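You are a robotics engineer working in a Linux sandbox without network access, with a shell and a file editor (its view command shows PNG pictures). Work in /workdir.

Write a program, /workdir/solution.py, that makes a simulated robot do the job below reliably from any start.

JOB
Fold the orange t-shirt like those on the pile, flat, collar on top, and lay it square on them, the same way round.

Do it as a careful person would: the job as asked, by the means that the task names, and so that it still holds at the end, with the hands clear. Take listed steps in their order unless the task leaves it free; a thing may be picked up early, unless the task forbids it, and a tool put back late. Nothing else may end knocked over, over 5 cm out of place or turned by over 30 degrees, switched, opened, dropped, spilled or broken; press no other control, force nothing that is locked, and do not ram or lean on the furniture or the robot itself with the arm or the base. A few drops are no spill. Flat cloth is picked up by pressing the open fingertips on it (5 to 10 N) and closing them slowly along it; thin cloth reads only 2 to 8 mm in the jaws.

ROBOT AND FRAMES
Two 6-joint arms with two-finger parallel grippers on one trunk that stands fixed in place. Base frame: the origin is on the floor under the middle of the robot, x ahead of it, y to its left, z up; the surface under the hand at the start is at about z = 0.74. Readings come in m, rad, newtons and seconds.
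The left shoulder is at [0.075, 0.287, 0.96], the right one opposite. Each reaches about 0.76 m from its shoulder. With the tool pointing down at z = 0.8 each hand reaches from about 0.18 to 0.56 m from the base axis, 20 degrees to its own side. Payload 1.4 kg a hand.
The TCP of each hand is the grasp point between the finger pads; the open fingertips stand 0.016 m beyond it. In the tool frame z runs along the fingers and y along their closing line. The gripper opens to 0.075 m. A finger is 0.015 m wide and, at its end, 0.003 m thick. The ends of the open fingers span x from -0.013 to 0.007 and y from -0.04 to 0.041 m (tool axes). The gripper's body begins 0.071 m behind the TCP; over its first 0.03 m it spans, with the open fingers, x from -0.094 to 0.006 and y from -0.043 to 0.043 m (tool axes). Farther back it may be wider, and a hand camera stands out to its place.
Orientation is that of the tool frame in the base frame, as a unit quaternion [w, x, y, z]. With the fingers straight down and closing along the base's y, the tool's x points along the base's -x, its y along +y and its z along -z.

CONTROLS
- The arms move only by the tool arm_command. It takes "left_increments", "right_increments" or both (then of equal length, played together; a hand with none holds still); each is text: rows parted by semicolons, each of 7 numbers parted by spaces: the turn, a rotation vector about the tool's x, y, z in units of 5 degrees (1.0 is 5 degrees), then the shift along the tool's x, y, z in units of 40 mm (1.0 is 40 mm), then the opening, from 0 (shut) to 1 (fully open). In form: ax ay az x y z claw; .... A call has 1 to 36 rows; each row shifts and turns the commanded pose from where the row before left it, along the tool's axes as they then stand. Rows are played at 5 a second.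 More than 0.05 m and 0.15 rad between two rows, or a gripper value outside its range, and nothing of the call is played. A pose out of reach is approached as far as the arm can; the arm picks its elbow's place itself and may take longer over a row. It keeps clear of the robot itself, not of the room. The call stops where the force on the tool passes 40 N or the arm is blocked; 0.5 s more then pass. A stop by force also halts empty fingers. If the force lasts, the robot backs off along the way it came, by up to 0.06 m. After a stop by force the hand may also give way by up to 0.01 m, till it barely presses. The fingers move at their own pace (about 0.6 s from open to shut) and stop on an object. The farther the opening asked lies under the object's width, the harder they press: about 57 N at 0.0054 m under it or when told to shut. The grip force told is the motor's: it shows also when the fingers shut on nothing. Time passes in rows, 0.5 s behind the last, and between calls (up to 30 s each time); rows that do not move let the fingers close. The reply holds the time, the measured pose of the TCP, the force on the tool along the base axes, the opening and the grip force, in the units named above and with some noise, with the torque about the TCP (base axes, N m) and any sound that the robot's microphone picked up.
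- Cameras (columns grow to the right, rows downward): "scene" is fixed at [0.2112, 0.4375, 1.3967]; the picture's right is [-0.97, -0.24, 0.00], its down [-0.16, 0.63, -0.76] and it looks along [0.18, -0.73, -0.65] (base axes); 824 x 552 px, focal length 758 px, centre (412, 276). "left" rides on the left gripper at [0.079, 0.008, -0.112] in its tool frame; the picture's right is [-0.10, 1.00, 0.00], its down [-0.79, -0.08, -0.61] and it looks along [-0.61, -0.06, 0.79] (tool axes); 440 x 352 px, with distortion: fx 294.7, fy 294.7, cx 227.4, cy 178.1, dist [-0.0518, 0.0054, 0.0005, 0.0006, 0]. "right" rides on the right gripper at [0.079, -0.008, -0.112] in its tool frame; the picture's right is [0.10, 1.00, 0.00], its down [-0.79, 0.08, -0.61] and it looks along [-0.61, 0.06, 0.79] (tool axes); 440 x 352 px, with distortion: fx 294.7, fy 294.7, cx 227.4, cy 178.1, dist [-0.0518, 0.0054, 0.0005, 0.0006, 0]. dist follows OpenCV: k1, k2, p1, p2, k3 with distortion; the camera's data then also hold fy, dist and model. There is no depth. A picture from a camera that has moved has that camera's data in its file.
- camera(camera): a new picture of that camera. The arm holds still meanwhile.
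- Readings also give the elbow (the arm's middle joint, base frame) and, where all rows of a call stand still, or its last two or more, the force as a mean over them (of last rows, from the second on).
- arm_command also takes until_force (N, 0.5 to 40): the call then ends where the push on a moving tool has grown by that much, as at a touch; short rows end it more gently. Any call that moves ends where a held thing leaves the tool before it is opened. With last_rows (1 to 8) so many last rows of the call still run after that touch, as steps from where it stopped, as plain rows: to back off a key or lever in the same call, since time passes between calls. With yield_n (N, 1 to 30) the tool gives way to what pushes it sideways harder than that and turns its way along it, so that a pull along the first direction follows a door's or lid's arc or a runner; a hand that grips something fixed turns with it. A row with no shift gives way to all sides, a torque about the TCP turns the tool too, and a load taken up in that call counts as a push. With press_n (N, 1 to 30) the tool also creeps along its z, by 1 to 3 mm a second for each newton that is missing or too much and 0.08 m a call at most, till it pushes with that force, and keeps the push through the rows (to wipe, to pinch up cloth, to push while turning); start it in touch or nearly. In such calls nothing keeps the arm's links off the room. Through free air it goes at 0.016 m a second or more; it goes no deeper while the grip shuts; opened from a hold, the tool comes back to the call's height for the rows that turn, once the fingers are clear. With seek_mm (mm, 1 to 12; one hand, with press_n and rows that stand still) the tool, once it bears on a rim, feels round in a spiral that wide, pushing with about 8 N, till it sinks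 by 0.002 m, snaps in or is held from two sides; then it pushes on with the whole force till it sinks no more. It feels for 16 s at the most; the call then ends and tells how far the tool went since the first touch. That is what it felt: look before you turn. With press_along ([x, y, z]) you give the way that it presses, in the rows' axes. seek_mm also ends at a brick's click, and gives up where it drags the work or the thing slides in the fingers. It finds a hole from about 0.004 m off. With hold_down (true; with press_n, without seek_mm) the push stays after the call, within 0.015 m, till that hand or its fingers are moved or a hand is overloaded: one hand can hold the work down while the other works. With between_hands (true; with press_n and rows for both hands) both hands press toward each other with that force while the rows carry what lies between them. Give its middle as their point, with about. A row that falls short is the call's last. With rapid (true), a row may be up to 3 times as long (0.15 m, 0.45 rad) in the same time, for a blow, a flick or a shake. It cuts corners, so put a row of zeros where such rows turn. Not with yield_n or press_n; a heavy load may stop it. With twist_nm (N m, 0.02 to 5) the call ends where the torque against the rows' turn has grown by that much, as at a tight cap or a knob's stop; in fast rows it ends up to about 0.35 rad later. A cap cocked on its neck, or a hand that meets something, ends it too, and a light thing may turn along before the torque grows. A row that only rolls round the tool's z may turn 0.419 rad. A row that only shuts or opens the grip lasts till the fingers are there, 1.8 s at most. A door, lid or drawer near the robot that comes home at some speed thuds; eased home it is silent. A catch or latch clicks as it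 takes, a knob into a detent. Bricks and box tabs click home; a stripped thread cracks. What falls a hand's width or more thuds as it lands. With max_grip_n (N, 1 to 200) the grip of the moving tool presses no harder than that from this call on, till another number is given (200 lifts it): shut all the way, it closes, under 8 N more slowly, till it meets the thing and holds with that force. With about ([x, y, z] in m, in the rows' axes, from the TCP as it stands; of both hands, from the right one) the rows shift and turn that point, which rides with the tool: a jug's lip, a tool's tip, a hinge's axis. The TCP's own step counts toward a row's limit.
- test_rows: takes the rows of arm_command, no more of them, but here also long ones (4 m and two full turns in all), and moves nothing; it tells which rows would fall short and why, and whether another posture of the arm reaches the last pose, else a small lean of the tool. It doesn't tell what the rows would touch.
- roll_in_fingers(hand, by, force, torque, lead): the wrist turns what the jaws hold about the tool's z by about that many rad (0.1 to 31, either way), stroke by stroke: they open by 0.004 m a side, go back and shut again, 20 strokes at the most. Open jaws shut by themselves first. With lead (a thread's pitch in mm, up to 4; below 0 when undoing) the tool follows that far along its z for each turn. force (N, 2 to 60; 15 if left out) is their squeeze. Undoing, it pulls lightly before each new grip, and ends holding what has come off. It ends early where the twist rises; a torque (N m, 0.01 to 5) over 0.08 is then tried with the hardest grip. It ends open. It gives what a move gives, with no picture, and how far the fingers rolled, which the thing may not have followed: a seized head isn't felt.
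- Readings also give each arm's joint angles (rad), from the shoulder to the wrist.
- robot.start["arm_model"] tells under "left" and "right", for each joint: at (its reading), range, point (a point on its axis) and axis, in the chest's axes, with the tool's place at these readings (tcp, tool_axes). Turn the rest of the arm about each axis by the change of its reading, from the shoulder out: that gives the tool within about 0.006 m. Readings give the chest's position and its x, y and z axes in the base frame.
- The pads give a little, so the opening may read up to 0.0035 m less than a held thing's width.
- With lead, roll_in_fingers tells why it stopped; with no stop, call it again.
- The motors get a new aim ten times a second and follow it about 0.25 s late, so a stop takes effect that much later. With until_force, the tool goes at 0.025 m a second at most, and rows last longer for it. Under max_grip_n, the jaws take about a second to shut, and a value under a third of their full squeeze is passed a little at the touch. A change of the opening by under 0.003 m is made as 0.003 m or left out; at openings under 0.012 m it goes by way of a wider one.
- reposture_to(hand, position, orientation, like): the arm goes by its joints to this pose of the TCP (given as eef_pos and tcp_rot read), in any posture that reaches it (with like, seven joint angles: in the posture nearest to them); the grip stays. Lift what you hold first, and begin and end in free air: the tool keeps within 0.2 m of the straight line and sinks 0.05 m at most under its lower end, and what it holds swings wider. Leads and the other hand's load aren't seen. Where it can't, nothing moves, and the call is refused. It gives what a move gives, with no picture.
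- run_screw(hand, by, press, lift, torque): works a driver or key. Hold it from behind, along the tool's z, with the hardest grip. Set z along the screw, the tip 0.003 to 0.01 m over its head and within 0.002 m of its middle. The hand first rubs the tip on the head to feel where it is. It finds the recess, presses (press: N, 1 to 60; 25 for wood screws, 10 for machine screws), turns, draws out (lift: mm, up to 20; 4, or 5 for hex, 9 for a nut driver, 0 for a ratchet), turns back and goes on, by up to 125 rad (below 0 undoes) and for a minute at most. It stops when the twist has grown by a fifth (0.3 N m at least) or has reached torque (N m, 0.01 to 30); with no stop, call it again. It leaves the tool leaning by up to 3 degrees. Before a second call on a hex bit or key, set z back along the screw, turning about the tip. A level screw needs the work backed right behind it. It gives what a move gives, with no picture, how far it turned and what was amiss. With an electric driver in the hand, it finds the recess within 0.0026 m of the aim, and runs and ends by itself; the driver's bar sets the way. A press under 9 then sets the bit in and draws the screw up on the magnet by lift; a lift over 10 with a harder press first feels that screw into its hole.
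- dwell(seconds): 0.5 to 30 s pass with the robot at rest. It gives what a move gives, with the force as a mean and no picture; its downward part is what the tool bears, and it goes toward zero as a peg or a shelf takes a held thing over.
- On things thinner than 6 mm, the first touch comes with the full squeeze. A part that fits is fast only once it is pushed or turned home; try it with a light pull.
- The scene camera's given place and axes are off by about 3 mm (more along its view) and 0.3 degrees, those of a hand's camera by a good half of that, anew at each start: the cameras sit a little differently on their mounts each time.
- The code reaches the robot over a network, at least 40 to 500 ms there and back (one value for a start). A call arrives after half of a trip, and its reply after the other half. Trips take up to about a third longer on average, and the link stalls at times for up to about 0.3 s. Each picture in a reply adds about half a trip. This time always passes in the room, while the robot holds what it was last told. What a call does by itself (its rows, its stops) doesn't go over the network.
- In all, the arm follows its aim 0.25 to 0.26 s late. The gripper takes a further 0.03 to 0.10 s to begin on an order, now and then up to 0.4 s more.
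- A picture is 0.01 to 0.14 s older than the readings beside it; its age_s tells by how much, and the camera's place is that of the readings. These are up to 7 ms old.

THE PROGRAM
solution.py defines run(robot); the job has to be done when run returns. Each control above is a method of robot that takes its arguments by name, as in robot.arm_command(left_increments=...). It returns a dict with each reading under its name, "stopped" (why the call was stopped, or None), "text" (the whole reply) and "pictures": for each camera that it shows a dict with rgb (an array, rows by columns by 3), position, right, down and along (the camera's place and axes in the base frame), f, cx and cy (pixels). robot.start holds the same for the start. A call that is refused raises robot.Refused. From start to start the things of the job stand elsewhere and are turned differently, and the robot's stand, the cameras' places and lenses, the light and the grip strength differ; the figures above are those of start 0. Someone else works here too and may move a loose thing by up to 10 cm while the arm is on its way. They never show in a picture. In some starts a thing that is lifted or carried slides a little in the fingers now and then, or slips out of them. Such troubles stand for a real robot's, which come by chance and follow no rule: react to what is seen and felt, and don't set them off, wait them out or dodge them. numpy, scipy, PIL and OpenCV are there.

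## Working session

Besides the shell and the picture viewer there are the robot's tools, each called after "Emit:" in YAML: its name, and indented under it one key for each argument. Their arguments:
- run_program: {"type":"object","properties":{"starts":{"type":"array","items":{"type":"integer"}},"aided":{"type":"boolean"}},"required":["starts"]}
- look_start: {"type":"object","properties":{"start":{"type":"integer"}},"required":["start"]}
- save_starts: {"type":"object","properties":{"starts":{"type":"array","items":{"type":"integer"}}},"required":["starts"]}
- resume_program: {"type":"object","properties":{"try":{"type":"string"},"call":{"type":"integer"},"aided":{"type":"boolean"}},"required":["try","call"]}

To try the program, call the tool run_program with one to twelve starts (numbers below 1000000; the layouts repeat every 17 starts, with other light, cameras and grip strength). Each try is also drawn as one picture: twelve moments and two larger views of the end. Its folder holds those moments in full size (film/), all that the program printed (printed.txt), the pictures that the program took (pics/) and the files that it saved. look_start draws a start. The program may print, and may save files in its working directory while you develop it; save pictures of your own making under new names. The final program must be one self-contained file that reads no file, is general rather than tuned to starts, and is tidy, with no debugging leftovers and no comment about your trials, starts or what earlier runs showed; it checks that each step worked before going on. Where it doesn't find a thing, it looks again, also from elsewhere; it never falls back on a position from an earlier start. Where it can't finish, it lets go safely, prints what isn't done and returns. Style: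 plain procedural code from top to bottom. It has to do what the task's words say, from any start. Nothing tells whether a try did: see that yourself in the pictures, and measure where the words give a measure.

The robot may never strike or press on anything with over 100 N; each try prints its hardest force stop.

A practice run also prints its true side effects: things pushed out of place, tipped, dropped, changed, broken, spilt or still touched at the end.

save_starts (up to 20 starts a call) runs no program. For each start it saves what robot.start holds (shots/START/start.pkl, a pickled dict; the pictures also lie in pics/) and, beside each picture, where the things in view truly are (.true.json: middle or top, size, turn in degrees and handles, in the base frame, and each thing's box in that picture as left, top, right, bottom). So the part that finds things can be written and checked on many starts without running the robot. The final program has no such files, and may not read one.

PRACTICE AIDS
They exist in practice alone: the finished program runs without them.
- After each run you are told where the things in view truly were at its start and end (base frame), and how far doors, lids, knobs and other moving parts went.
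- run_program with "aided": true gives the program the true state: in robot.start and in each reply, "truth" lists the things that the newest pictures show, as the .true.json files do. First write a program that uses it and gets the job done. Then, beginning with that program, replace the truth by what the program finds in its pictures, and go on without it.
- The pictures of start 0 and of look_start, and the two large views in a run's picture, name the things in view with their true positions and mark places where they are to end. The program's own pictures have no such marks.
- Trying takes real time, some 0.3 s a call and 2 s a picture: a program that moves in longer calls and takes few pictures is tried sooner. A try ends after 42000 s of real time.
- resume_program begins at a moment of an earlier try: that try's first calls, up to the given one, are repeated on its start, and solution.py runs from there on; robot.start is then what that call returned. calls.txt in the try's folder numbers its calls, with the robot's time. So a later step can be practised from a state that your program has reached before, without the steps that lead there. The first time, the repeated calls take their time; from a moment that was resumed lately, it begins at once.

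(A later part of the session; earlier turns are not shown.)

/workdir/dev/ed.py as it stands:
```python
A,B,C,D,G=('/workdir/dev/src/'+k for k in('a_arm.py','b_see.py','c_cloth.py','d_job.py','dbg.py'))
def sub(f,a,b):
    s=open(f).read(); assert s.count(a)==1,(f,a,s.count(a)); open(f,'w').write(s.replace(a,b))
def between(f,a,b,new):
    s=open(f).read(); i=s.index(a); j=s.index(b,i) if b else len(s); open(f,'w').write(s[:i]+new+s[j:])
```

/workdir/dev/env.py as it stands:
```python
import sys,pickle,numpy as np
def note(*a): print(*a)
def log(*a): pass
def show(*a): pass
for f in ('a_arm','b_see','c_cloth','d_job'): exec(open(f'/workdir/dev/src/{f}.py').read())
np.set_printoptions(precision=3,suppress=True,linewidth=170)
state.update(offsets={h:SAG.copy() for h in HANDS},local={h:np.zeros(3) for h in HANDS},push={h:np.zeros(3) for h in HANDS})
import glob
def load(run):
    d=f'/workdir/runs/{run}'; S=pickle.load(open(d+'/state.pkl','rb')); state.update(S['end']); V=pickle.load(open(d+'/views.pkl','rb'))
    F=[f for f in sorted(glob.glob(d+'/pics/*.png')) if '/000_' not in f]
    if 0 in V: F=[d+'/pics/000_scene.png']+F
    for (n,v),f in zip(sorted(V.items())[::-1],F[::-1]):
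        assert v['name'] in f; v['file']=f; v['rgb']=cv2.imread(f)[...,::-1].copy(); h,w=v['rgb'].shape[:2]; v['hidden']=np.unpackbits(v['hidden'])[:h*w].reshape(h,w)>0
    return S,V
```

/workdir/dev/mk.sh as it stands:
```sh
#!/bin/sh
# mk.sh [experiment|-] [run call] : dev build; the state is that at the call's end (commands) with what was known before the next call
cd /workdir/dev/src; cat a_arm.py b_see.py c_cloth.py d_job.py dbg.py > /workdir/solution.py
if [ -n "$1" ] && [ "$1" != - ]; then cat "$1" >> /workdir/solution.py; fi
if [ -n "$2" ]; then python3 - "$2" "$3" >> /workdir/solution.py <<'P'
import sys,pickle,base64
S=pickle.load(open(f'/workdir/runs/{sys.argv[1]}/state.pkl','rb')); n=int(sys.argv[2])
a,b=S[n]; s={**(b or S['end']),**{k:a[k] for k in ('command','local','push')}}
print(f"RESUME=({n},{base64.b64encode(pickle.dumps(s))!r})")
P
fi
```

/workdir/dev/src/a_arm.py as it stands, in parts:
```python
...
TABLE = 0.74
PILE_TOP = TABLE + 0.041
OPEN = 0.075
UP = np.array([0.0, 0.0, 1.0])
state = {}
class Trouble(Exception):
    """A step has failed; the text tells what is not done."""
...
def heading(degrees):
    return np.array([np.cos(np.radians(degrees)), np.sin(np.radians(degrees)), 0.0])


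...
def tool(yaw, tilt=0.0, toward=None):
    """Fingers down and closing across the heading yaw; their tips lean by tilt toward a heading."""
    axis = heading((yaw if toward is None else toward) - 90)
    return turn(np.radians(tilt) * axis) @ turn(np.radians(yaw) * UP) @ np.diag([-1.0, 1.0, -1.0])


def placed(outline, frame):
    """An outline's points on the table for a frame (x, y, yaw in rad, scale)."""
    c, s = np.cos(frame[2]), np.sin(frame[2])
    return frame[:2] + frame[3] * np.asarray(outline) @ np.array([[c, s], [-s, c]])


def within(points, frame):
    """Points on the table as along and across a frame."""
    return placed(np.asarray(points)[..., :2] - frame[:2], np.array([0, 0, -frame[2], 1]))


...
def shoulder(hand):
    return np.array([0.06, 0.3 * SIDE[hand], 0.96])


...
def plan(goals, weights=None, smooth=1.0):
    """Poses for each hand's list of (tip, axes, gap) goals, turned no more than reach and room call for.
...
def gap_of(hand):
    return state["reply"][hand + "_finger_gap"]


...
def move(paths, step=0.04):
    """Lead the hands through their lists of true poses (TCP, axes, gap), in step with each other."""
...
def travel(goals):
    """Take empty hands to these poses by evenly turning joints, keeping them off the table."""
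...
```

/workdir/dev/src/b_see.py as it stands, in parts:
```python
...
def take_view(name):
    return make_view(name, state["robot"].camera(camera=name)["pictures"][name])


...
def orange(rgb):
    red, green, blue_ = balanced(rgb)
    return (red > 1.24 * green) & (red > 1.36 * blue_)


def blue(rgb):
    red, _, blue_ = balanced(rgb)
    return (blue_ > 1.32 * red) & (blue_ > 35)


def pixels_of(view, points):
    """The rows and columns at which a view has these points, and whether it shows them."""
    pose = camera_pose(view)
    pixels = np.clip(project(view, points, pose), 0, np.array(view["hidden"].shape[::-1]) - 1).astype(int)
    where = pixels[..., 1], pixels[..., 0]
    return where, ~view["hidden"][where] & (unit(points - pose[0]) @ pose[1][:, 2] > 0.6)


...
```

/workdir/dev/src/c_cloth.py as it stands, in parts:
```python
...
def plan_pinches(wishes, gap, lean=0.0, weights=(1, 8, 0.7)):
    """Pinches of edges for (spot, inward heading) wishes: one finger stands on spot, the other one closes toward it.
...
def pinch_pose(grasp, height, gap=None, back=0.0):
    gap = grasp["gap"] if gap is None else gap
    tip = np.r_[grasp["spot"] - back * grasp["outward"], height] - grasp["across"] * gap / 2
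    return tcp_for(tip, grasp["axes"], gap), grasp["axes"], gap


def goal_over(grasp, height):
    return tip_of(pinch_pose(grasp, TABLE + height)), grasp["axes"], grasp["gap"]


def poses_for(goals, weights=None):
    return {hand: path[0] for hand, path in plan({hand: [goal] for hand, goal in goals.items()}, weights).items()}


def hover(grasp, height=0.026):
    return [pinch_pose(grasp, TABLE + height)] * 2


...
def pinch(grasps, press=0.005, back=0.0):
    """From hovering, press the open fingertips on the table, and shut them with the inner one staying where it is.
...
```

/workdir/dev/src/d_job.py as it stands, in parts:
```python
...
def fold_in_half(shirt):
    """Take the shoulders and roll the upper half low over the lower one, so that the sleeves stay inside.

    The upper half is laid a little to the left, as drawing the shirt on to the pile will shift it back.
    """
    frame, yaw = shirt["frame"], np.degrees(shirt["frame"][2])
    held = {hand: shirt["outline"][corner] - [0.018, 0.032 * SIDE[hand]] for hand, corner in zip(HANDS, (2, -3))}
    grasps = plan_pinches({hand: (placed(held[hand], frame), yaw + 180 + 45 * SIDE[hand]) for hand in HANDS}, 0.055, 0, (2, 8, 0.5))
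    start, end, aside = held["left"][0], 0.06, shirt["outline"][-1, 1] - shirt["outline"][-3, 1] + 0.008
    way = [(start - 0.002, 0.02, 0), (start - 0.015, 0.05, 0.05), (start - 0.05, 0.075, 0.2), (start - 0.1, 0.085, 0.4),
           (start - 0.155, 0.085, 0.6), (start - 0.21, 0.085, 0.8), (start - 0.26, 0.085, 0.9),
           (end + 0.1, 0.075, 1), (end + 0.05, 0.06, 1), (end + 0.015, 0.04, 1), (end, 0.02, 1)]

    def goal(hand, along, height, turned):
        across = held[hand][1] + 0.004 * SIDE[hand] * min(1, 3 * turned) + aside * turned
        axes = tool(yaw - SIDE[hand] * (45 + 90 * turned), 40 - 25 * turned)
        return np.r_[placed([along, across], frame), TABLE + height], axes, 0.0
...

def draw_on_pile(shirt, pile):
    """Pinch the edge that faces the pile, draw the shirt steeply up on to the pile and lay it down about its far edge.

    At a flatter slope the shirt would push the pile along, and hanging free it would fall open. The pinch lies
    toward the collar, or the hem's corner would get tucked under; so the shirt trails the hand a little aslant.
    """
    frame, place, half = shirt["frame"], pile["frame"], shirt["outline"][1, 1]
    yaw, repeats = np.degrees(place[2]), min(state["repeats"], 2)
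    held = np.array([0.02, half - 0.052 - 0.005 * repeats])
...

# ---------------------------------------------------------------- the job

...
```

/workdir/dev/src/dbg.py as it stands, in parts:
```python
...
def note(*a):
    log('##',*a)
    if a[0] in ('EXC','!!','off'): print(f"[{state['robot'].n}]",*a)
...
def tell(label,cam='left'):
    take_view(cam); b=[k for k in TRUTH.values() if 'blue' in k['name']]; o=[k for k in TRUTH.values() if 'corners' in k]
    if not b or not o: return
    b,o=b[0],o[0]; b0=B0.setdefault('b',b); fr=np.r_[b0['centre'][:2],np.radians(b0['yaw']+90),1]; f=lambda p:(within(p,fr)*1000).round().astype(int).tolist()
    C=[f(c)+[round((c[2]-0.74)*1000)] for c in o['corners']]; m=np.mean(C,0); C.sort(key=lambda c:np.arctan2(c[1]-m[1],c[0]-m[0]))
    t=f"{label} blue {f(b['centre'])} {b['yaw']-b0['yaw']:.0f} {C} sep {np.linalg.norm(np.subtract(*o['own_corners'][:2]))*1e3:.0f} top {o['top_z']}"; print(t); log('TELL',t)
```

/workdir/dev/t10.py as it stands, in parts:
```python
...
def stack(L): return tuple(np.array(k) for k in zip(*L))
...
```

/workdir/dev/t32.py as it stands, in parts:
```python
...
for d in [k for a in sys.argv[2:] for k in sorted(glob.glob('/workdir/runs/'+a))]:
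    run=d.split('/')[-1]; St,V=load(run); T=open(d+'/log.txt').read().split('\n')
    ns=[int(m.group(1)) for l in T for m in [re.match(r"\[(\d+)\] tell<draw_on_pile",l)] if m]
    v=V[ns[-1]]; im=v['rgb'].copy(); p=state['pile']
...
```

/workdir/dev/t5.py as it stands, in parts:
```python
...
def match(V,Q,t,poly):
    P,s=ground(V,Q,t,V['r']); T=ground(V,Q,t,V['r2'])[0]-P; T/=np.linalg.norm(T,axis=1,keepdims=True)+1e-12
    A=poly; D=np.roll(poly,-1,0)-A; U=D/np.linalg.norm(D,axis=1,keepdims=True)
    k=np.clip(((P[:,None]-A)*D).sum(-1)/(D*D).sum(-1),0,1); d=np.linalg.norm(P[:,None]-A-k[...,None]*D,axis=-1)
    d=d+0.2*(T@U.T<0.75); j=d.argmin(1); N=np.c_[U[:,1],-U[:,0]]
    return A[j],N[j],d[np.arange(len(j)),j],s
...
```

View /tmp/high.png

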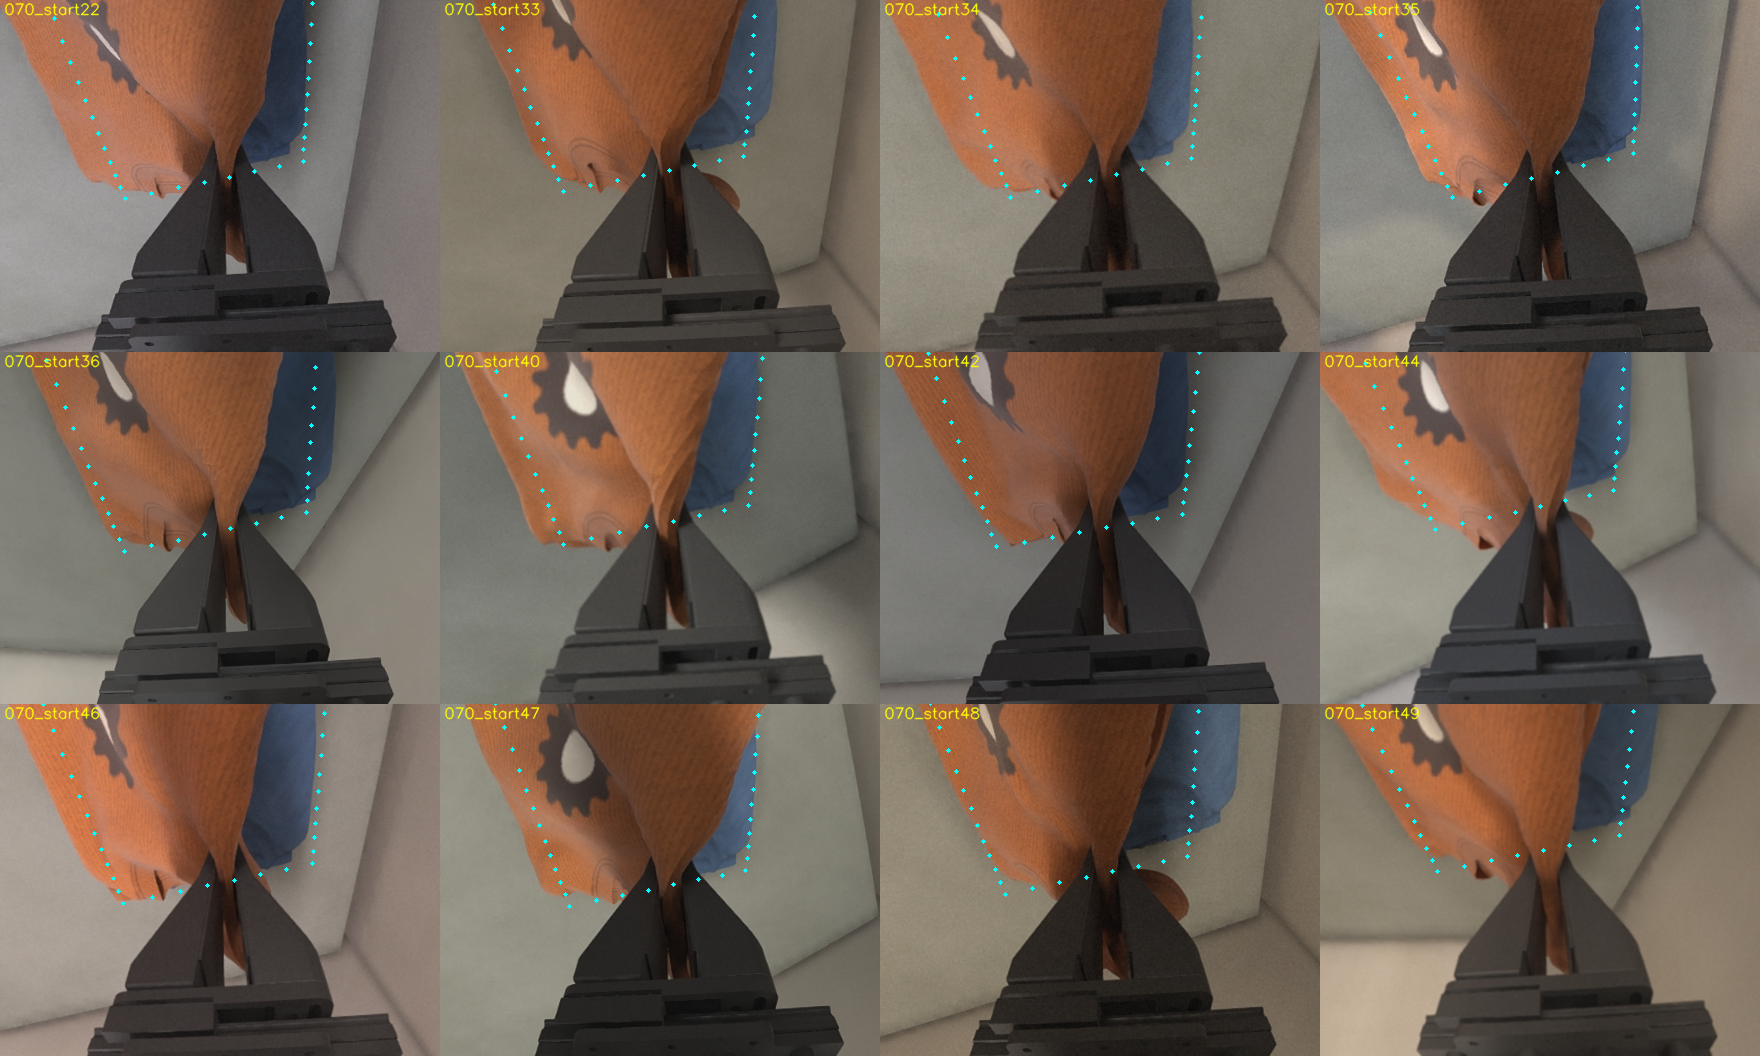

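```bash
cd /workdir/dev && cat > t33.py <<'E'
from env import *
import re
def edge_across(view, mask, place, side, alongs, lo, hi):
    out=[]
    for a in alongs:
        c=np.arange(lo,hi,0.001)*side
        where,shown=pixels_of(view,np.c_[placed(np.c_[np.full(len(c),a),c],place),np.full(len(c),PILE_TOP)])
        m=mask[where]&shown
        k=np.flatnonzero(m)
        out.append(c[k[-1]] if len(k) and k[-1]<len(c)-3 and shown[k[-1]+3] else np.nan)
    return np.array(out)
for d in [k for a in sys.argv[1:] for k in sorted(glob.glob('/workdir/runs/'+a))]:
    run=d.split('/')[-1]; St,V=load(run); T=open(d+'/log.txt').read().split('\n')
    ns=[int(m.group(1)) for l in T for m in [re.match(r"\[(\d+)\] tell<draw_on_pile",l)] if m]
    v=V[ns[-1]]; p=state['pile']; A=np.arange(-0.1,0.11,0.025)
    f=lambda x:' '.join('   .' if np.isnan(k) else f'{k*1000:4.0f}' for k in x)
    b=edge_across(v,blue(v['rgb']),p['frame'],1,A,0.05,0.2); o=edge_across(v,orange(v['rgb']),p['frame'],-1,A,0.05,0.22)
    t=[l for l in T if l.startswith('TELL high')][-1]; m=re.match(r'TELL high blue (\[.*?\]) \S+ \[(\[.*?\]), (\[.*?\])',t)
    print(run[:3],run[-2:],f(b-p['outline'][1,1]),'|',f(o),'|',*m.groups(), round(state['shirt']['outline'][1,1]*2000))
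E
python3 t33.py '070*' '065*'
```

```text
070 22    .    .    .   -5   -4   -3   -3   -7  -40 |    .    . -131 -131 -130 -130 -131 -130 -102 | [0, 0] [-124, -117, 34] [88, -133, 38] 211
070 33    .    .    .   21   22   23   23    9    . |    .    . -114 -112 -112 -113 -113 -108  -91 | [-6, 23] [-115, -106, 30] [78, -112, 35] 210
070 34    .    .    .   -9   -8   -8   -8  -12  -28 |    . -134 -133 -134 -135 -134 -134 -127 -103 | [0, 0] [-106, -117, 39] [102, -116, 41] 210
070 35    .    .    .    3    5    6    6    5  -10 |    . -127 -124 -120 -117 -116 -118 -119 -102 | [-2, 10] [-117, -122, 50] [107, -105, 28] 204
070 36    .    .    .   18   21   22   23   19    7 |    .    . -113 -112 -111 -110 -110 -109  -93 | [-6, 20] [-123, -117, 28] [103, -107, 19] 201
070 40    .    .    .   -5   -2   -4   -3   -7  -21 |    .    . -122 -122 -122 -121 -122 -125 -123 | [0, 0] [-107, -112, 58] [115, -111, 40] 194
070 42    .    .    .   -8   -6   -5   -4   -8  -21 |    .    . -128 -126 -122 -117 -112 -105  -93 | [0, 1] [-114, -119, 53] [109, -84, 54] 209
070 44    .    .    .    5    8   10   11   -2    . |    .    .    . -132 -129 -128 -131 -116  -97 | [-4, 13] [-84, -130, 46] [121, -81, 31] 212
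070 46    .    .    .   -9   -7   -7   -8  -10  -26 |    .    . -121 -122 -122 -121 -121 -117 -108 | [0, 0] [-120, -114, 47] [105, -103, 43] 188
070 47    .    .    .   -1    1    1    1   -2  -16 |    . -121 -122 -119 -118 -117 -120 -120  -81 | [0, 0] [-128, -111, 52] [85, -116, 50] 203
070 48    .    .    .   39   41   45   43   34    . |    .    . -110 -108 -108 -104 -101  -99  -81 | [-13, 46] [-98, -103, 28] [106, -87, 30] 202
070 49    .    .    .    .   23   24   24   10    . |    .    . -125 -120 -118 -116 -114 -109  -79 | [-8, 25] [-90, -123, 43] [99, -102, 26] 211
065 22    .    .    1    6    9   11   13   -0    . |    .    . -123 -119 -116 -112 -112 -112  -95 | [-2, 13] [-103, -128, 39] [120, -106, 19] 211
065 33    .    .    .   20   22   23   25    9    . |    .    . -121 -117 -114 -115 -117 -110  -94 | [-8, 25] [-113, -119, 33] [120, -110, 9] 214
065 34    .    .    .   11   13   14   15    2    . |    .    . -124 -124 -126 -129 -126 -109  -84 | [-5, 18] [-108, -123, 33] [112, -115, 7] 220
065 35    .    .    .    9   11   11   12    9   -5 |    .    . -112 -113 -114 -115 -117 -119 -109 | [-5, 16] [-125, -104, 21] [103, -115, 22] 210
065 36    .    .    .   23   25   27   28   23   -8 |    .    . -118 -116 -115 -114 -114 -107  -89 | [-8, 24] [-116, -115, 26] [108, -114, 8] 218
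065 40    .    .    .   -4   -2   -2   -2   -6  -19 |    .    . -126 -126 -125 -126 -128 -127 -105 | [0, 0] [-110, -126, 36] [116, -114, 24] 218
065 42    .    .    .   14   17   18   20    6    . |    .    . -118 -115 -112 -109 -109 -106  -92 | [-5, 22] [-114, -125, 31] [111, -100, 27] 217
065 44    .    .    .   -8   -5   -4   -3   -7  -26 |    .    .    .    . -141 -142 -136 -133 -129 | [0, 1] [-100, -136, 20] [128, -109, 8] 221
065 46    .    .    .   16   17   16   17    9  -26 |    .    . -123 -122 -122 -123 -123 -120  -94 | [-8, 21] [-101, -124, 26] [122, -96, 2] 220
065 47    .    .    .    1    2    1    1   -2  -17 |    . -132 -129 -123 -125 -129 -131 -128 -108 | [0, 0] [-119, -129, 53] [103, -115, 26] 208
065 48    .    .    .   -9   -7   -7   -7  -10  -24 |    .    . -132 -130 -127 -123 -118 -113 -103 | [0, 0] [-105, -120, 52] [128, -79, 37] 211
065 49    .    .    .    .   19   20   21   12    . |    .    .    . -117 -116 -114 -113 -112 -105 | [-6, 20] [-93, -116, 26] [133, -79, 9] 211
```

```bash
cd /workdir/dev && cp -r src old/src_070 && python3 - <<'E'
import sys; sys.path.insert(0,'.')
from ed import *
s=open(D).read()
a=s.index("def draw_on_pile("); b=s.index("# ---------------------------------------------------------------- the job")
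new='''def pile_edge(pile):
    """How far to the left of its known place the left hand's camera sees the left edge of the pile's top shirt."""
    view, beyond = take_view("left"), np.arange(-0.03, 0.06, 0.0005)
    spots = np.stack(np.meshgrid(np.arange(0, 0.051, 0.01), pile["outline"][1, 1] + beyond, indexing="ij"), -1)
    where, shown = pixels_of(view, np.dstack([placed(spots, pile["frame"]), np.full(spots.shape[:2], PILE_TOP)]))
    votes = np.where(blue(view["rgb"]), 1, orange(view["rgb"]) - 1)[where] * shown
    return np.median(beyond[votes.cumsum(1).argmax(1)])


def climb(goal, pile, pivot, radius):
    """Lead the hanging shirt's far edge up the pile's side, and go higher whenever the pile begins to give way.

    Returns by how much the arc about the pivot had to be widened, and how far the pile's top shirt has slid.
    """
    def point(across, below):
        reach = radius + widened
        return goal(across, 0.045 + min(0.92 * reach, np.sqrt(reach ** 2 - (across - pivot) ** 2)) - below, 15)

    widened, slid, rise = 0.0, 0.0, []
    before = np.clip(pile_edge(pile), -0.012, 0.004)
    for across, below in ((-0.072, 0.04), (-0.061, 0.031), (-0.051, 0.022), (-0.041, 0.011), (-0.031, 0.003), (-0.02, 0)):
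        move(plan({"left": rise + [point(across, 0 if slid else below)]}, {"left": (4, 1, 1)}), 0.007)
        shift, rise = pile_edge(pile) - before, []
        log("   climb", across, round(before, 4), round(shift, 4), [k["centre"] for k in TRUTH.values() if "blue" in k["name"]])  #D
        if shift > slid + 0.0035:
            widened, slid = min(widened + (0.012 if slid else 0.005), 0.03), shift
            rise = [point(across, 0)]
    note("off", "climb", round(before, 3), round(widened, 3), round(slid, 3))  #D
    return widened, slid


def draw_on_pile(shirt, pile):
    """Pinch the edge that faces the pile, draw the shirt steeply up on to the pile and lay it down about its far edge.

    At a flatter slope the shirt would push the pile along, and hanging free it would fall open. The pinch lies
    toward the collar, or the hem's corner would get tucked under; so the shirt trails the hand a little aslant.
    """
    frame, place, half = shirt["frame"], pile["frame"], shirt["outline"][1, 1]
    yaw, repeats = np.degrees(place[2]), min(state["repeats"], 2)
    held = np.array([0.02, half - 0.052 - 0.005 * repeats])
    grasp = plan_pinches({"left": (placed(held, frame), np.degrees(frame[2]) - 90)}, OPEN, 2.5)["left"]
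    start, radius = within(grasp["spot"], place), half + held[1] + 0.01
    line = held[0] - 0.016 - 0.22 * within(placed([0, -0.1], frame), place)[0]

    def goal(across, height, lean=0):
        along = np.interp(across, [start[1] + 0.015, start[1] + 0.08, 0, 0.07], [start[0], line, line, held[0] - 0.006])
        return np.r_[placed([along, across], place), TABLE + height], tool(yaw, lean, yaw + 90), 0.0

    way = [(start[1] - 0.01, 0.045), (start[1] - 0.01, 0.08), (start[1] + 0.005, 0.115, 6),
           (-0.17, radius - 0.03, 12), (-0.095, radius - 0.014, 15)]
    path = plan({"left": [goal(*point) for point in way]}, {"left": (4, 1, 1)})["left"]
    travel(poses_for({"left": goal_over(grasp, 0.11)}))
    move({"left": hover(grasp, 0.05)})
    tell("start")  #D
    pinch({"left": grasp}, 0.065 * np.sum((grasp["spot"] - shoulder("left")[:2]) ** 2) - 0.004)
    move({"left": [pinch_pose(grasp, TABLE + 0.015, 0.0)] + path[:2] + path[1:2]}, 0.02)
    note("off", "gap", gap_of("left"))  #D
    if gap_of("left") < 0.0057 - 0.001 * repeats:
        move({"left": [path[0], pinch_pose(grasp, TABLE + 0.015, 0.0)] + [pinch_pose(grasp, TABLE + 0.015, 0.05)] * 2}, 0.02)
        raise Trouble("the left hand has not got all layers of the shirt")
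    move({"left": path[2:]}, 0.012)
    widened, slid = climb(goal, pile, -half - 0.008, radius)
    tell("high", None)  #D
    pivot, radius = 0.5 * (slid - widened) - half, radius + widened
    lay = [goal(pivot + drawn + radius * np.cos(np.radians(slope)), 0.045 + radius * np.sin(np.radians(slope)), lean)
           for slope, drawn, lean in ((54, -0.006, 14), (48, -0.004, 11), (40, -0.001, 6), (30, 0.004, 0),
                                      (18, 0.008, 0), (8, 0.009, 0), (2, 0.009, 0))]
    tip, axes, _ = lay[-1]
    away = [(tip + 0.024 * heading(yaw + 90) + high * UP, axes, 0.052) for high in (0, 0.005, 0.03, 0.08)]
    path = plan({"left": lay + away}, {"left": (4, 1, 1)})["left"]
    move({"left": path[:len(lay)]}, 0.006)
    move({"left": path[len(lay):]}, 0.03)


'''
open(D,'w').write(s[:a]+new+s[b:])
sub(D,'start, end, aside = held["left"][0], 0.06,','start, end, aside = held["left"][0], 0.07,')
sub(G,"    take_view(cam); b=[k","    cam and take_view(cam); b=[k")
E
./mk.sh - && time python3 fake.py 2>&1 | tail -20 | cut -c1-200
```

```text
0 folded t=212 {}
1 folded t=209 {}
2 folded t=203 {}
3 folded t=210 {'r1': (0.005, 42)}
4 folded t=224 {'r1': (0.005, 20), 'wall': (0.006, 116)}
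5 folded t=209 {}
6 folded t=210 {'r1': (0.004, 42)}
7 folded t=206 {}
8 folded t=203 {}
9 folded t=203 {}
10 folded t=229 {}
11 folded t=205 {'r1': (0.004, 42)}
12 folded t=208 {}
13 folded t=211 {'r1': (0.005, 42)}
14 folded t=209 {}
15 folded t=212 {'r1': (0.005, 20)}
16 folded t=209 {}
real	1m40.285s
user	1m50.034s
sys	0m1.002s
```

Emit:
run_program:
  starts: [22,33,34,35,36,40,42,44,46,47,48,49]
  aided: true

```text
start 22: the program ran to its end; ended at 238 s after 115 calls; force stops 0; side effects: none; picture: runs/071_start22/film.png
truly, at the start (base frame, m): orange t-shirt middle [0.437, -0.114, 0.742], its own corners (two of the hem, then the upper outer ends) [[0.185, -0.307, 0.742], [0.17, 0.058, 0.742], [0.552, 0.166, 0.743], [0.575, -0.383, 0.743]], the middle of its top edge [0.661, -0.105, 0.742], 100% lying open; folded blue t-shirt middle [0.362, 0.375, 0.771], turned -90.0 degrees; folded grey t-shirt middle [0.362, 0.376, 0.75], turned -92.0 degrees
truly, at the end (base frame, m): orange t-shirt middle [0.362, 0.38, 0.796], its own corners (two of the hem, then the upper outer ends) [[0.461, 0.404, 0.791], [0.481, 0.35, 0.79], [0.406, 0.393, 0.79], [0.352, 0.374, 0.793]], the middle of its top edge [0.466, 0.389, 0.789], 26% lying open; folded blue t-shirt middle [0.36, 0.383, 0.771], turned -89.0 degrees; folded grey t-shirt middle [0.362, 0.376, 0.75], turned -92.0 degrees
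[68] off shoulders 0.0041 0.0027
[79] off [ -0.042  -0.099 179.492]
[86] off [0.019 0.002 3.84 ]
start blue [0, 0] 0 [[-88, -381, 15], [142, -356, 7], [135, -179, 8], [-100, -182, 10]] sep 25 top 0.781
[95] off gap 0.0064
[109] off climb -0.005 0.017 0.011
high blue [-2, 8] 1 [[-109, -117, 34], [119, -100, 31], [88, 5, 158], [-84, 41, 160]] sep 58 top 0.974
[113] off pile [-0.     0.009  1.2  ] [0.219 0.215]
end blue [-2, 8] 1 [[-110, -93, 59], [120, -99, 41], [98, 106, 72], [-84, 109, 66]] sep 58 top 0.822

start 33: the program ran to its end; ended at 258 s after 113 calls; force stops 0; side effects: none; picture: runs/071_start33/film.png
truly, at the start (base frame, m): orange t-shirt middle [0.457, -0.112, 0.742], its own corners (two of the hem, then the upper outer ends) [[0.193, -0.289, 0.742], [0.201, 0.075, 0.742], [0.589, 0.159, 0.743], [0.578, -0.389, 0.742]], the middle of its top edge [0.681, -0.117, 0.742], 100% lying open; folded blue t-shirt middle [0.356, 0.334, 0.771], turned -98.0 degrees; folded grey t-shirt middle [0.357, 0.328, 0.75], turned -100.0 degrees
truly, at the end (base frame, m): orange t-shirt middle [0.348, 0.33, 0.798], its own corners (two of the hem, then the upper outer ends) [[0.465, 0.346, 0.788], [0.457, 0.301, 0.79], [0.381, 0.36, 0.799], [0.32, 0.309, 0.791]], the middle of its top edge [0.432, 0.327, 0.795], 24% lying open; folded blue t-shirt middle [0.356, 0.334, 0.771], turned -98.0 degrees; folded grey t-shirt middle [0.357, 0.328, 0.75], turned -100.0 degrees
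[67] off shoulders 0.0029 0.0035
[78] off [   0.028   -0.051 -171.182]
[85] off [ 0.019 -0.007 -2.149]
start blue [0, 0] 0 [[-98, -371, 13], [146, -362, 12], [142, -189, 3], [-96, -180, 17]] sep 8 top 0.777
[93] off gap 0.0078
[107] off climb -0.0 0.0 0.0
high blue [0, 0] 0 [[-95, -121, 38], [81, -130, 47], [98, -4, 179], [-100, 23, 145]] sep 59 top 0.954
[111] off pile [ 0.006 -0.008  7.052] [0.22  0.214]
end blue [0, 0] 0 [[-88, -110, 50], [95, -93, 58], [110, 83, 49], [-104, 81, 55]] sep 46 top 0.83

start 34: the program ran to its end; ended at 214 s after 113 calls; force stops 0; side effects: none; picture: runs/071_start34/film.png
truly, at the start (base frame, m): orange t-shirt middle [0.457, -0.049, 0.742], its own corners (two of the hem, then the upper outer ends) [[0.19, -0.221, 0.742], [0.205, 0.144, 0.742], [0.594, 0.221, 0.743], [0.573, -0.328, 0.743]], the middle of its top edge [0.681, -0.057, 0.742], 100% lying open; folded blue t-shirt middle [0.383, 0.349, 0.771], turned -95.0 degrees; folded grey t-shirt middle [0.383, 0.346, 0.75], turned -96.0 degrees
truly, at the end (base frame, m): orange t-shirt middle [0.38, 0.35, 0.795], its own corners (two of the hem, then the upper outer ends) [[0.499, 0.372, 0.797], [0.497, 0.325, 0.796], [0.415, 0.362, 0.796], [0.376, 0.33, 0.79]], the middle of its top edge [0.483, 0.357, 0.789], 27% lying open; folded blue t-shirt middle [0.382, 0.351, 0.771], turned -94.0 degrees; folded grey t-shirt middle [0.383, 0.346, 0.75], turned -96.0 degrees
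[66] off shoulders 0.0026 0.0036
[77] off [  -0.023   -0.078 -175.341]
[84] off [ 0.009 -0.008  1.045]
start blue [0, 0] 0 [[-103, -378, 23], [126, -367, 12], [130, -190, 12], [-107, -178, 26]] sep 25 top 0.777
[93] off gap 0.0073
[107] off climb -0.006 0.0 0.0
high blue [0, 0] 0 [[-106, -132, 37], [118, -112, 27], [98, 4, 166], [-90, 35, 153]] sep 55 top 0.964
[111] off pile [0.005 0.001 0.749] [0.227 0.221]
end blue [-1, 2] 1 [[-103, -102, 65], [120, -101, 39], [115, 85, 53], [-94, 99, 58]] sep 47 top 0.823

start 35: the program ran to its end; ended at 270 s after 112 calls; force stops 0; side effects: none; picture: runs/071_start35/film.png
truly, at the start (base frame, m): orange t-shirt middle [0.442, -0.038, 0.742], its own corners (two of the hem, then the upper outer ends) [[0.187, -0.227, 0.742], [0.178, 0.138, 0.742], [0.562, 0.24, 0.743], [0.576, -0.309, 0.743]], the middle of its top edge [0.666, -0.032, 0.742], 100% lying open; folded blue t-shirt middle [0.422, 0.395, 0.771], turned -94.0 degrees; folded grey t-shirt middle [0.422, 0.392, 0.75], turned -96.0 degrees
truly, at the end (base frame, m): orange t-shirt middle [0.406, 0.393, 0.797], its own corners (two of the hem, then the upper outer ends) [[0.536, 0.408, 0.797], [0.528, 0.36, 0.799], [0.433, 0.435, 0.795], [0.378, 0.387, 0.786]], the middle of its top edge [0.499, 0.398, 0.787], 25% lying open; folded blue t-shirt middle [0.422, 0.395, 0.771], turned -94.0 degrees; folded grey t-shirt middle [0.422, 0.392, 0.75], turned -96.0 degrees
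[66] off shoulders 0.0032 0.0035
[77] off [  -0.064   -0.141 -176.241]
[84] off [ -0.003  -0.021 -11.381]
start blue [0, 0] 0 [[-149, -366, 30], [76, -423, 13], [123, -253, 10], [-112, -180, 16]] sep 31 top 0.78
[92] off gap 0.0078
[106] off climb -0.003 0.0 0.0
high blue [0, 0] 0 [[-128, -121, 49], [102, -120, 18], [100, 4, 150], [-70, 42, 129]] sep 44 top 0.951
[110] off pile [-0.003 -0.005 -7.136] [0.221 0.206]
end blue [0, 0] 0 [[-126, -89, 69], [106, -113, 43], [110, 69, 53], [-86, 96, 44]] sep 49 top 0.832

start 36: the program ran to its end; ended at 248 s after 124 calls; force stops 0; side effects: none; picture: runs/071_start36/film.png
truly, at the start (base frame, m): orange t-shirt middle [0.436, -0.041, 0.742], its own corners (two of the hem, then the upper outer ends) [[0.176, -0.223, 0.742], [0.177, 0.142, 0.743], [0.563, 0.233, 0.743], [0.562, -0.316, 0.743]], the middle of its top edge [0.66, -0.042, 0.742], 100% lying open; folded blue t-shirt middle [0.388, 0.411, 0.771], turned -61.0 degrees; folded grey t-shirt middle [0.388, 0.412, 0.75], turned -63.0 degrees
truly, at the end (base frame, m): orange t-shirt middle [0.369, 0.419, 0.797], its own corners (two of the hem, then the upper outer ends) [[0.45, 0.511, 0.789], [0.48, 0.452, 0.791], [0.386, 0.472, 0.802], [0.344, 0.393, 0.795]], the middle of its top edge [0.435, 0.462, 0.787], 24% lying open; folded blue t-shirt middle [0.376, 0.422, 0.771], turned -60.0 degrees
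[78] off shoulders 0.0036 0.0032
[89] off [ -0.252  -0.054 148.18 ]
[96] off [-0.008  0.004 -0.256]
start blue [0, 0] 0 [[-126, -367, 17], [113, -346, 13], [108, -166, 8], [-131, -172, 11]] sep 34 top 0.774
[104] off gap 0.0079
[118] off climb -0.002 0.005 0.019
high blue [-5, 15] 1 [[-108, -102, 36], [91, -94, 40], [71, 26, 179], [-96, 39, 167]] sep 80 top 0.968
[122] off pile [-0.007  0.011 -0.853] [0.214 0.204]
end blue [-5, 15] 1 [[-104, -87, 52], [92, -81, 44], [86, 109, 45], [-108, 113, 46]] sep 66 top 0.833

start 40: the program ran to its end; ended at 255 s after 112 calls; force stops 0; side effects: none; picture: runs/071_start40/film.png
truly, at the start (base frame, m): orange t-shirt middle [0.501, -0.103, 0.742], its own corners (two of the hem, then the upper outer ends) [[0.242, -0.287, 0.742], [0.24, 0.078, 0.743], [0.626, 0.172, 0.743], [0.629, -0.377, 0.743]], the middle of its top edge [0.725, -0.102, 0.742], 100% lying open; folded blue t-shirt middle [0.526, 0.375, 0.771], turned -115.0 degrees; folded grey t-shirt middle [0.527, 0.379, 0.75], turned -116.0 degrees
truly, at the end (base frame, m): orange t-shirt middle [0.514, 0.368, 0.798], its own corners (two of the hem, then the upper outer ends) [[0.631, 0.372, 0.783], [0.606, 0.281, 0.789], [0.528, 0.356, 0.791], [0.495, 0.362, 0.797]], the middle of its top edge [0.609, 0.339, 0.794], 25% lying open; folded blue t-shirt middle [0.526, 0.375, 0.771], turned -115.0 degrees
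[66] off shoulders 0.0031 0.0027
[77] off [   0.      -0.135 -154.645]
[84] off [ 0.01  -0.012 -2.689]
start blue [0, 0] 0 [[-105, -380, 16], [130, -375, 12], [132, -197, 10], [-92, -189, 18]] sep 22 top 0.78
[92] off gap 0.007
[106] off climb -0.001 0.0 0.0
high blue [0, 0] 0 [[-108, -118, 36], [102, -115, 33], [63, 19, 134], [-91, 27, 162]] sep 71 top 0.959
[110] off pile [-0.009 -0.012  0.406] [0.205 0.218]
end blue [0, 0] 0 [[-105, -109, 47], [102, -117, 38], [85, 75, 45], [-102, 88, 57]] sep 95 top 0.832

start 42: the program ran to its end; ended at 277 s after 135 calls; force stops 0; side effects: none; picture: runs/071_start42/film.png
truly, at the start (base frame, m): orange t-shirt middle [0.452, -0.016, 0.742], its own corners (two of the hem, then the upper outer ends) [[0.175, -0.171, 0.742], [0.212, 0.192, 0.742], [0.606, 0.244, 0.742], [0.55, -0.302, 0.742]], the middle of its top edge [0.675, -0.039, 0.742], 100% lying open; folded blue t-shirt middle [0.303, 0.45, 0.771], turned -76.0 degrees; folded grey t-shirt middle [0.306, 0.457, 0.75], turned -77.0 degrees
truly, at the end (base frame, m): orange t-shirt middle [0.299, 0.449, 0.794], its own corners (two of the hem, then the upper outer ends) [[0.412, 0.482, 0.792], [0.42, 0.463, 0.798], [0.318, 0.495, 0.795], [0.31, 0.427, 0.79]], the middle of its top edge [0.406, 0.475, 0.795], 26% lying open; folded blue t-shirt middle [0.299, 0.458, 0.771], turned -75.0 degrees
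[66] off shoulders 0.0025 0.0032
[77] off [ -0.102  -0.171 158.748]
[84] off [0.021 0.001 4.319]
start blue [0, 0] 0 [[-81, -383, 12], [141, -357, 11], [130, -183, 9], [-104, -199, 20]] sep 19 top 0.778
[93] off gap 0.0049
Trying again: the left hand has not got all layers of the shirt.
[99] off [0.036 0.002 4.412]
[106] off [0.009 0.005 2.401]
start blue [0, 0] 0 [[-101, -371, 10], [125, -371, 11], [130, -196, 7], [-97, -182, 19]] sep 22 top 0.778
[115] off gap 0.0061
[129] off climb -0.005 0.0 0.0
high blue [0, 3] 0 [[-109, -126, 44], [111, -116, 29], [110, -7, 130], [-92, 27, 152]] sep 25 top 0.945
[133] off pile [ 0.005  0.001 -1.791] [0.227 0.205]
end blue [-2, 9] 1 [[-109, -92, 50], [113, -104, 37], [116, 73, 40], [-94, 97, 60]] sep 21 top 0.819

start 44: the program ran to its end; ended at 267 s after 136 calls; force stops 0; side effects: none; picture: runs/071_start44/film.png
truly, at the start (base frame, m): orange t-shirt middle [0.523, -0.108, 0.742], its own corners (two of the hem, then the upper outer ends) [[0.249, -0.268, 0.742], [0.279, 0.095, 0.742], [0.672, 0.155, 0.743], [0.627, -0.392, 0.742]], the middle of its top edge [0.746, -0.126, 0.742], 100% lying open; folded blue t-shirt middle [0.535, 0.381, 0.771], turned -108.0 degrees; folded grey t-shirt middle [0.535, 0.38, 0.75], turned -109.0 degrees
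truly, at the end (base frame, m): orange t-shirt middle [0.524, 0.376, 0.795], its own corners (two of the hem, then the upper outer ends) [[0.627, 0.381, 0.791], [0.648, 0.313, 0.787], [0.552, 0.37, 0.786], [0.505, 0.39, 0.788]], the middle of its top edge [0.619, 0.376, 0.813], 28% lying open; folded blue t-shirt middle [0.535, 0.381, 0.771], turned -108.0 degrees; folded grey t-shirt middle [0.535, 0.38, 0.75], turned -109.0 degrees
[90] off shoulders 0.0032 0.0028
[101] off [  -0.071   -0.149 -161.962]
[108] off [-0.006 -0.004 -0.129]
start blue [0, 0] 0 [[-115, -381, 15], [125, -368, 14], [117, -192, 12], [-116, -178, 15]] sep 20 top 0.778
[116] off gap 0.0068
[130] off climb -0.006 0.0 0.0
high blue [0, 0] 0 [[-86, -140, 32], [130, -90, 20], [86, 16, 148], [-101, 28, 162]] sep 69 top 0.975
[134] off pile [-0.007 -0.004  0.792] [0.208 0.233]
end blue [0, 0] 0 [[-95, -119, 43], [134, -86, 34], [55, 108, 83], [-114, 90, 53]] sep 71 top 0.829

start 46: the program ran to its end; ended at 225 s after 112 calls; force stops 0; side effects: none; picture: runs/071_start46/film.png
truly, at the start (base frame, m): orange t-shirt middle [0.462, -0.022, 0.742], its own corners (two of the hem, then the upper outer ends) [[0.199, -0.2, 0.742], [0.205, 0.164, 0.743], [0.593, 0.25, 0.743], [0.585, -0.299, 0.743]], the middle of its top edge [0.686, -0.026, 0.742], 100% lying open; folded blue t-shirt middle [0.442, 0.472, 0.771], turned -91.0 degrees; folded grey t-shirt middle [0.442, 0.472, 0.75], turned -93.0 degrees
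truly, at the end (base frame, m): orange t-shirt middle [0.437, 0.472, 0.795], its own corners (two of the hem, then the upper outer ends) [[0.541, 0.512, 0.795], [0.564, 0.441, 0.791], [0.448, 0.457, 0.786], [0.423, 0.474, 0.789]], the middle of its top edge [0.54, 0.492, 0.788], 28% lying open; folded blue t-shirt middle [0.44, 0.479, 0.771], turned -91.0 degrees; folded grey t-shirt middle [0.442, 0.472, 0.75], turned -93.0 degrees
[66] off shoulders 0.0034 0.0034
[77] off [  -0.108   -0.198 -179.817]
[84] off [-0.014 -0.005 -5.294]
start blue [0, 0] 0 [[-133, -371, 28], [98, -373, 12], [105, -195, 11], [-125, -180, 17]] sep 23 top 0.777
[92] off gap 0.0076
[106] off climb -0.005 0.005 0.007
high blue [-2, 7] 0 [[-101, -125, 45], [98, -119, 30], [90, 6, 159], [-95, 35, 156]] sep 85 top 0.971
[110] off pile [0.002 0.001 1.321] [0.217 0.223]
end blue [-2, 7] 0 [[-102, -96, 58], [123, -96, 32], [94, 106, 50], [-109, 95, 59]] sep 75 top 0.824

start 47: the program ran to its end; ended at 265 s after 137 calls; force stops 0; side effects: none; picture: runs/071_start47/film.png
truly, at the start (base frame, m): orange t-shirt middle [0.542, -0.135, 0.742], its own corners (two of the hem, then the upper outer ends) [[0.253, -0.266, 0.742], [0.321, 0.093, 0.743], [0.717, 0.111, 0.742], [0.615, -0.428, 0.743]], the middle of its top edge [0.762, -0.177, 0.742], 100% lying open; folded blue t-shirt middle [0.427, 0.36, 0.771], turned -117.0 degrees; folded grey t-shirt middle [0.428, 0.365, 0.75], turned -118.0 degrees
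truly, at the end (base frame, m): orange t-shirt middle [0.419, 0.36, 0.797], its own corners (two of the hem, then the upper outer ends) [[0.516, 0.345, 0.787], [0.494, 0.301, 0.789], [0.422, 0.344, 0.794], [0.396, 0.363, 0.792]], the middle of its top edge [0.494, 0.319, 0.785], 26% lying open; folded blue t-shirt middle [0.427, 0.36, 0.771], turned -117.0 degrees
[91] off shoulders 0.003 0.0032
[102] off [   0.05    -0.075 -151.937]
[109] off [ 0.008 -0.016 -6.158]
start blue [0, 0] 0 [[-58, -382, 5], [148, -399, 6], [171, -202, 5], [-47, -180, 14]] sep 13 top 0.783
[117] off gap 0.0076
[131] off climb -0.001 0.0 0.0
high blue [0, 0] 0 [[-99, -130, 30], [85, -118, 40], [58, 17, 182], [-108, 28, 162]] sep 71 top 0.963
[135] off pile [-0.006 -0.009 -2.154] [0.204 0.218]
end blue [0, 0] 0 [[-100, -105, 55], [88, -110, 39], [96, 102, 44], [-103, 98, 58]] sep 49 top 0.832

start 48: the program ran to its end; ended at 232 s after 113 calls; force stops 0; side effects: none; picture: runs/071_start48/film.png
truly, at the start (base frame, m): orange t-shirt middle [0.443, -0.125, 0.742], its own corners (two of the hem, then the upper outer ends) [[0.194, -0.322, 0.742], [0.173, 0.043, 0.743], [0.554, 0.157, 0.743], [0.585, -0.391, 0.743]], the middle of its top edge [0.667, -0.112, 0.742], 100% lying open; folded blue t-shirt middle [0.461, 0.351, 0.771], turned -99.0 degrees; folded grey t-shirt middle [0.462, 0.345, 0.75], turned -100.0 degrees
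truly, at the end (base frame, m): orange t-shirt middle [0.46, 0.371, 0.797], its own corners (two of the hem, then the upper outer ends) [[0.587, 0.401, 0.792], [0.535, 0.271, 0.791], [0.496, 0.405, 0.793], [0.447, 0.35, 0.79]], the middle of its top edge [0.553, 0.357, 0.787], 26% lying open; folded blue t-shirt middle [0.462, 0.357, 0.771], turned -97.0 degrees; folded grey t-shirt middle [0.462, 0.345, 0.75], turned -100.0 degrees
[67] off shoulders 0.0029 0.002
[78] off [  -0.084   -0.086 -169.694]
[85] off [-0.015 -0.013 -2.028]
start blue [0, 0] 0 [[-131, -373, 7], [115, -358, 9], [113, -188, 11], [-129, -184, 7]] sep 24 top 0.773
[93] off gap 0.0087
[107] off climb -0.006 0.005 0.008
high blue [0, 6] 2 [[-87, -113, 42], [102, -86, 58], [70, 31, 164], [-77, 39, 149]] sep 123 top 0.971
[111] off pile [0.007 0.014 4.169] [0.224 0.208]
end blue [0, 6] 2 [[-93, -90, 48], [118, -54, 42], [95, 124, 42], [-101, 107, 46]] sep 140 top 0.833

start 49: the program ran to its end; ended at 255 s after 112 calls; force stops 0; side effects: none; picture: runs/071_start49/film.png
truly, at the start (base frame, m): orange t-shirt middle [0.493, -0.005, 0.742], its own corners (two of the hem, then the upper outer ends) [[0.231, -0.184, 0.742], [0.236, 0.181, 0.743], [0.624, 0.267, 0.743], [0.616, -0.282, 0.743]], the middle of its top edge [0.717, -0.009, 0.742], 100% lying open; folded blue t-shirt middle [0.515, 0.451, 0.771], turned -72.0 degrees; folded grey t-shirt middle [0.517, 0.458, 0.75], turned -74.0 degrees
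truly, at the end (base frame, m): orange t-shirt middle [0.502, 0.469, 0.796], its own corners (two of the hem, then the upper outer ends) [[0.588, 0.545, 0.792], [0.629, 0.505, 0.78], [0.517, 0.513, 0.801], [0.507, 0.456, 0.789]], the middle of its top edge [0.581, 0.519, 0.809], 26% lying open; folded blue t-shirt middle [0.504, 0.464, 0.771], turned -72.0 degrees; folded grey t-shirt middle [0.517, 0.458, 0.75], turned -74.0 degrees
[64] off shoulders 0.0034 0.0031
[75] off [ -0.294  -0.11  162.027]
[83] off [-0.015  0.002  2.599]
start blue [0, 0] 0 [[-117, -376, 6], [117, -349, 11], [103, -166, 10], [-145, -181, 16]] sep 25 top 0.775
[91] off gap 0.0064
[105] off climb -0.005 0.017 0.018
high blue [-6, 16] 0 [[-88, -112, 38], [105, -81, 50], [108, 4, 84], [-95, 45, 150]] sep 74 top 0.981
[110] off pile [0.003 0.021 4.927] [0.223 0.218]
end blue [-6, 16] 0 [[-85, -94, 47], [133, -42, 26], [105, 125, 47], [-104, 104, 66]] sep 59 top 0.827
```

```bash
cd /workdir/dev && python3 fin.py /tmp/fin71.png 400 '071*' 2>&1 | tail -3; for d in ../runs/071*; do echo -n "${d: -2}: "; grep "^   climb" $d/log.txt | awk '{printf "%s/%s ", $4*1000, substr($6,1,5)}'; echo; done
```

```text
22: 1/0.375 1.5/0.375 4.8/0.377 11.3/0.383 12/0.383 12.3/0.383 
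33: -0.8/0.334 0.8/0.334 0.5/0.334 1/0.334 0.8/0.334 0.8/0.334 
34: 1/0.349 1.8/0.349 2.3/0.349 3/0.349 3/0.349 3/0.349 
35: 0.8/0.395 1.3/0.395 1/0.395 2/0.395 1.8/0.395 1.5/0.395 
36: 0.8/0.411 1.8/0.41, 19.3/0.423 19.3/0.422 19.3/0.422 18.8/0.422 
40: 0.5/0.375 0.5/0.375 1.3/0.375 1.5/0.375 2.3/0.375 2/0.375 
42: -0.5/0.45, -0.8/0.45, -1.8/0.45, -0.3/0.45, -0.3/0.45, 2.5/0.453 
44: 0.5/0.381 2/0.381 1.3/0.381 2.3/0.381 2.8/0.381 2/0.381 
46: -0.3/0.472 -0.3/0.472 7/0.479 7.3/0.479 7.3/0.479 7.3/0.479 
47: 0.3/0.36, 1.5/0.36, 1.5/0.36, 2.3/0.36, 2.3/0.36, 2.5/0.36, 
48: 0.8/0.351 1/0.351 8/0.357 8/0.357 8/0.357 8/0.357 
49: -0.3/0.451 8.8/0.458 17.5/0.464 18.3/0.464 15.5/0.464 17.8/0.464 
```

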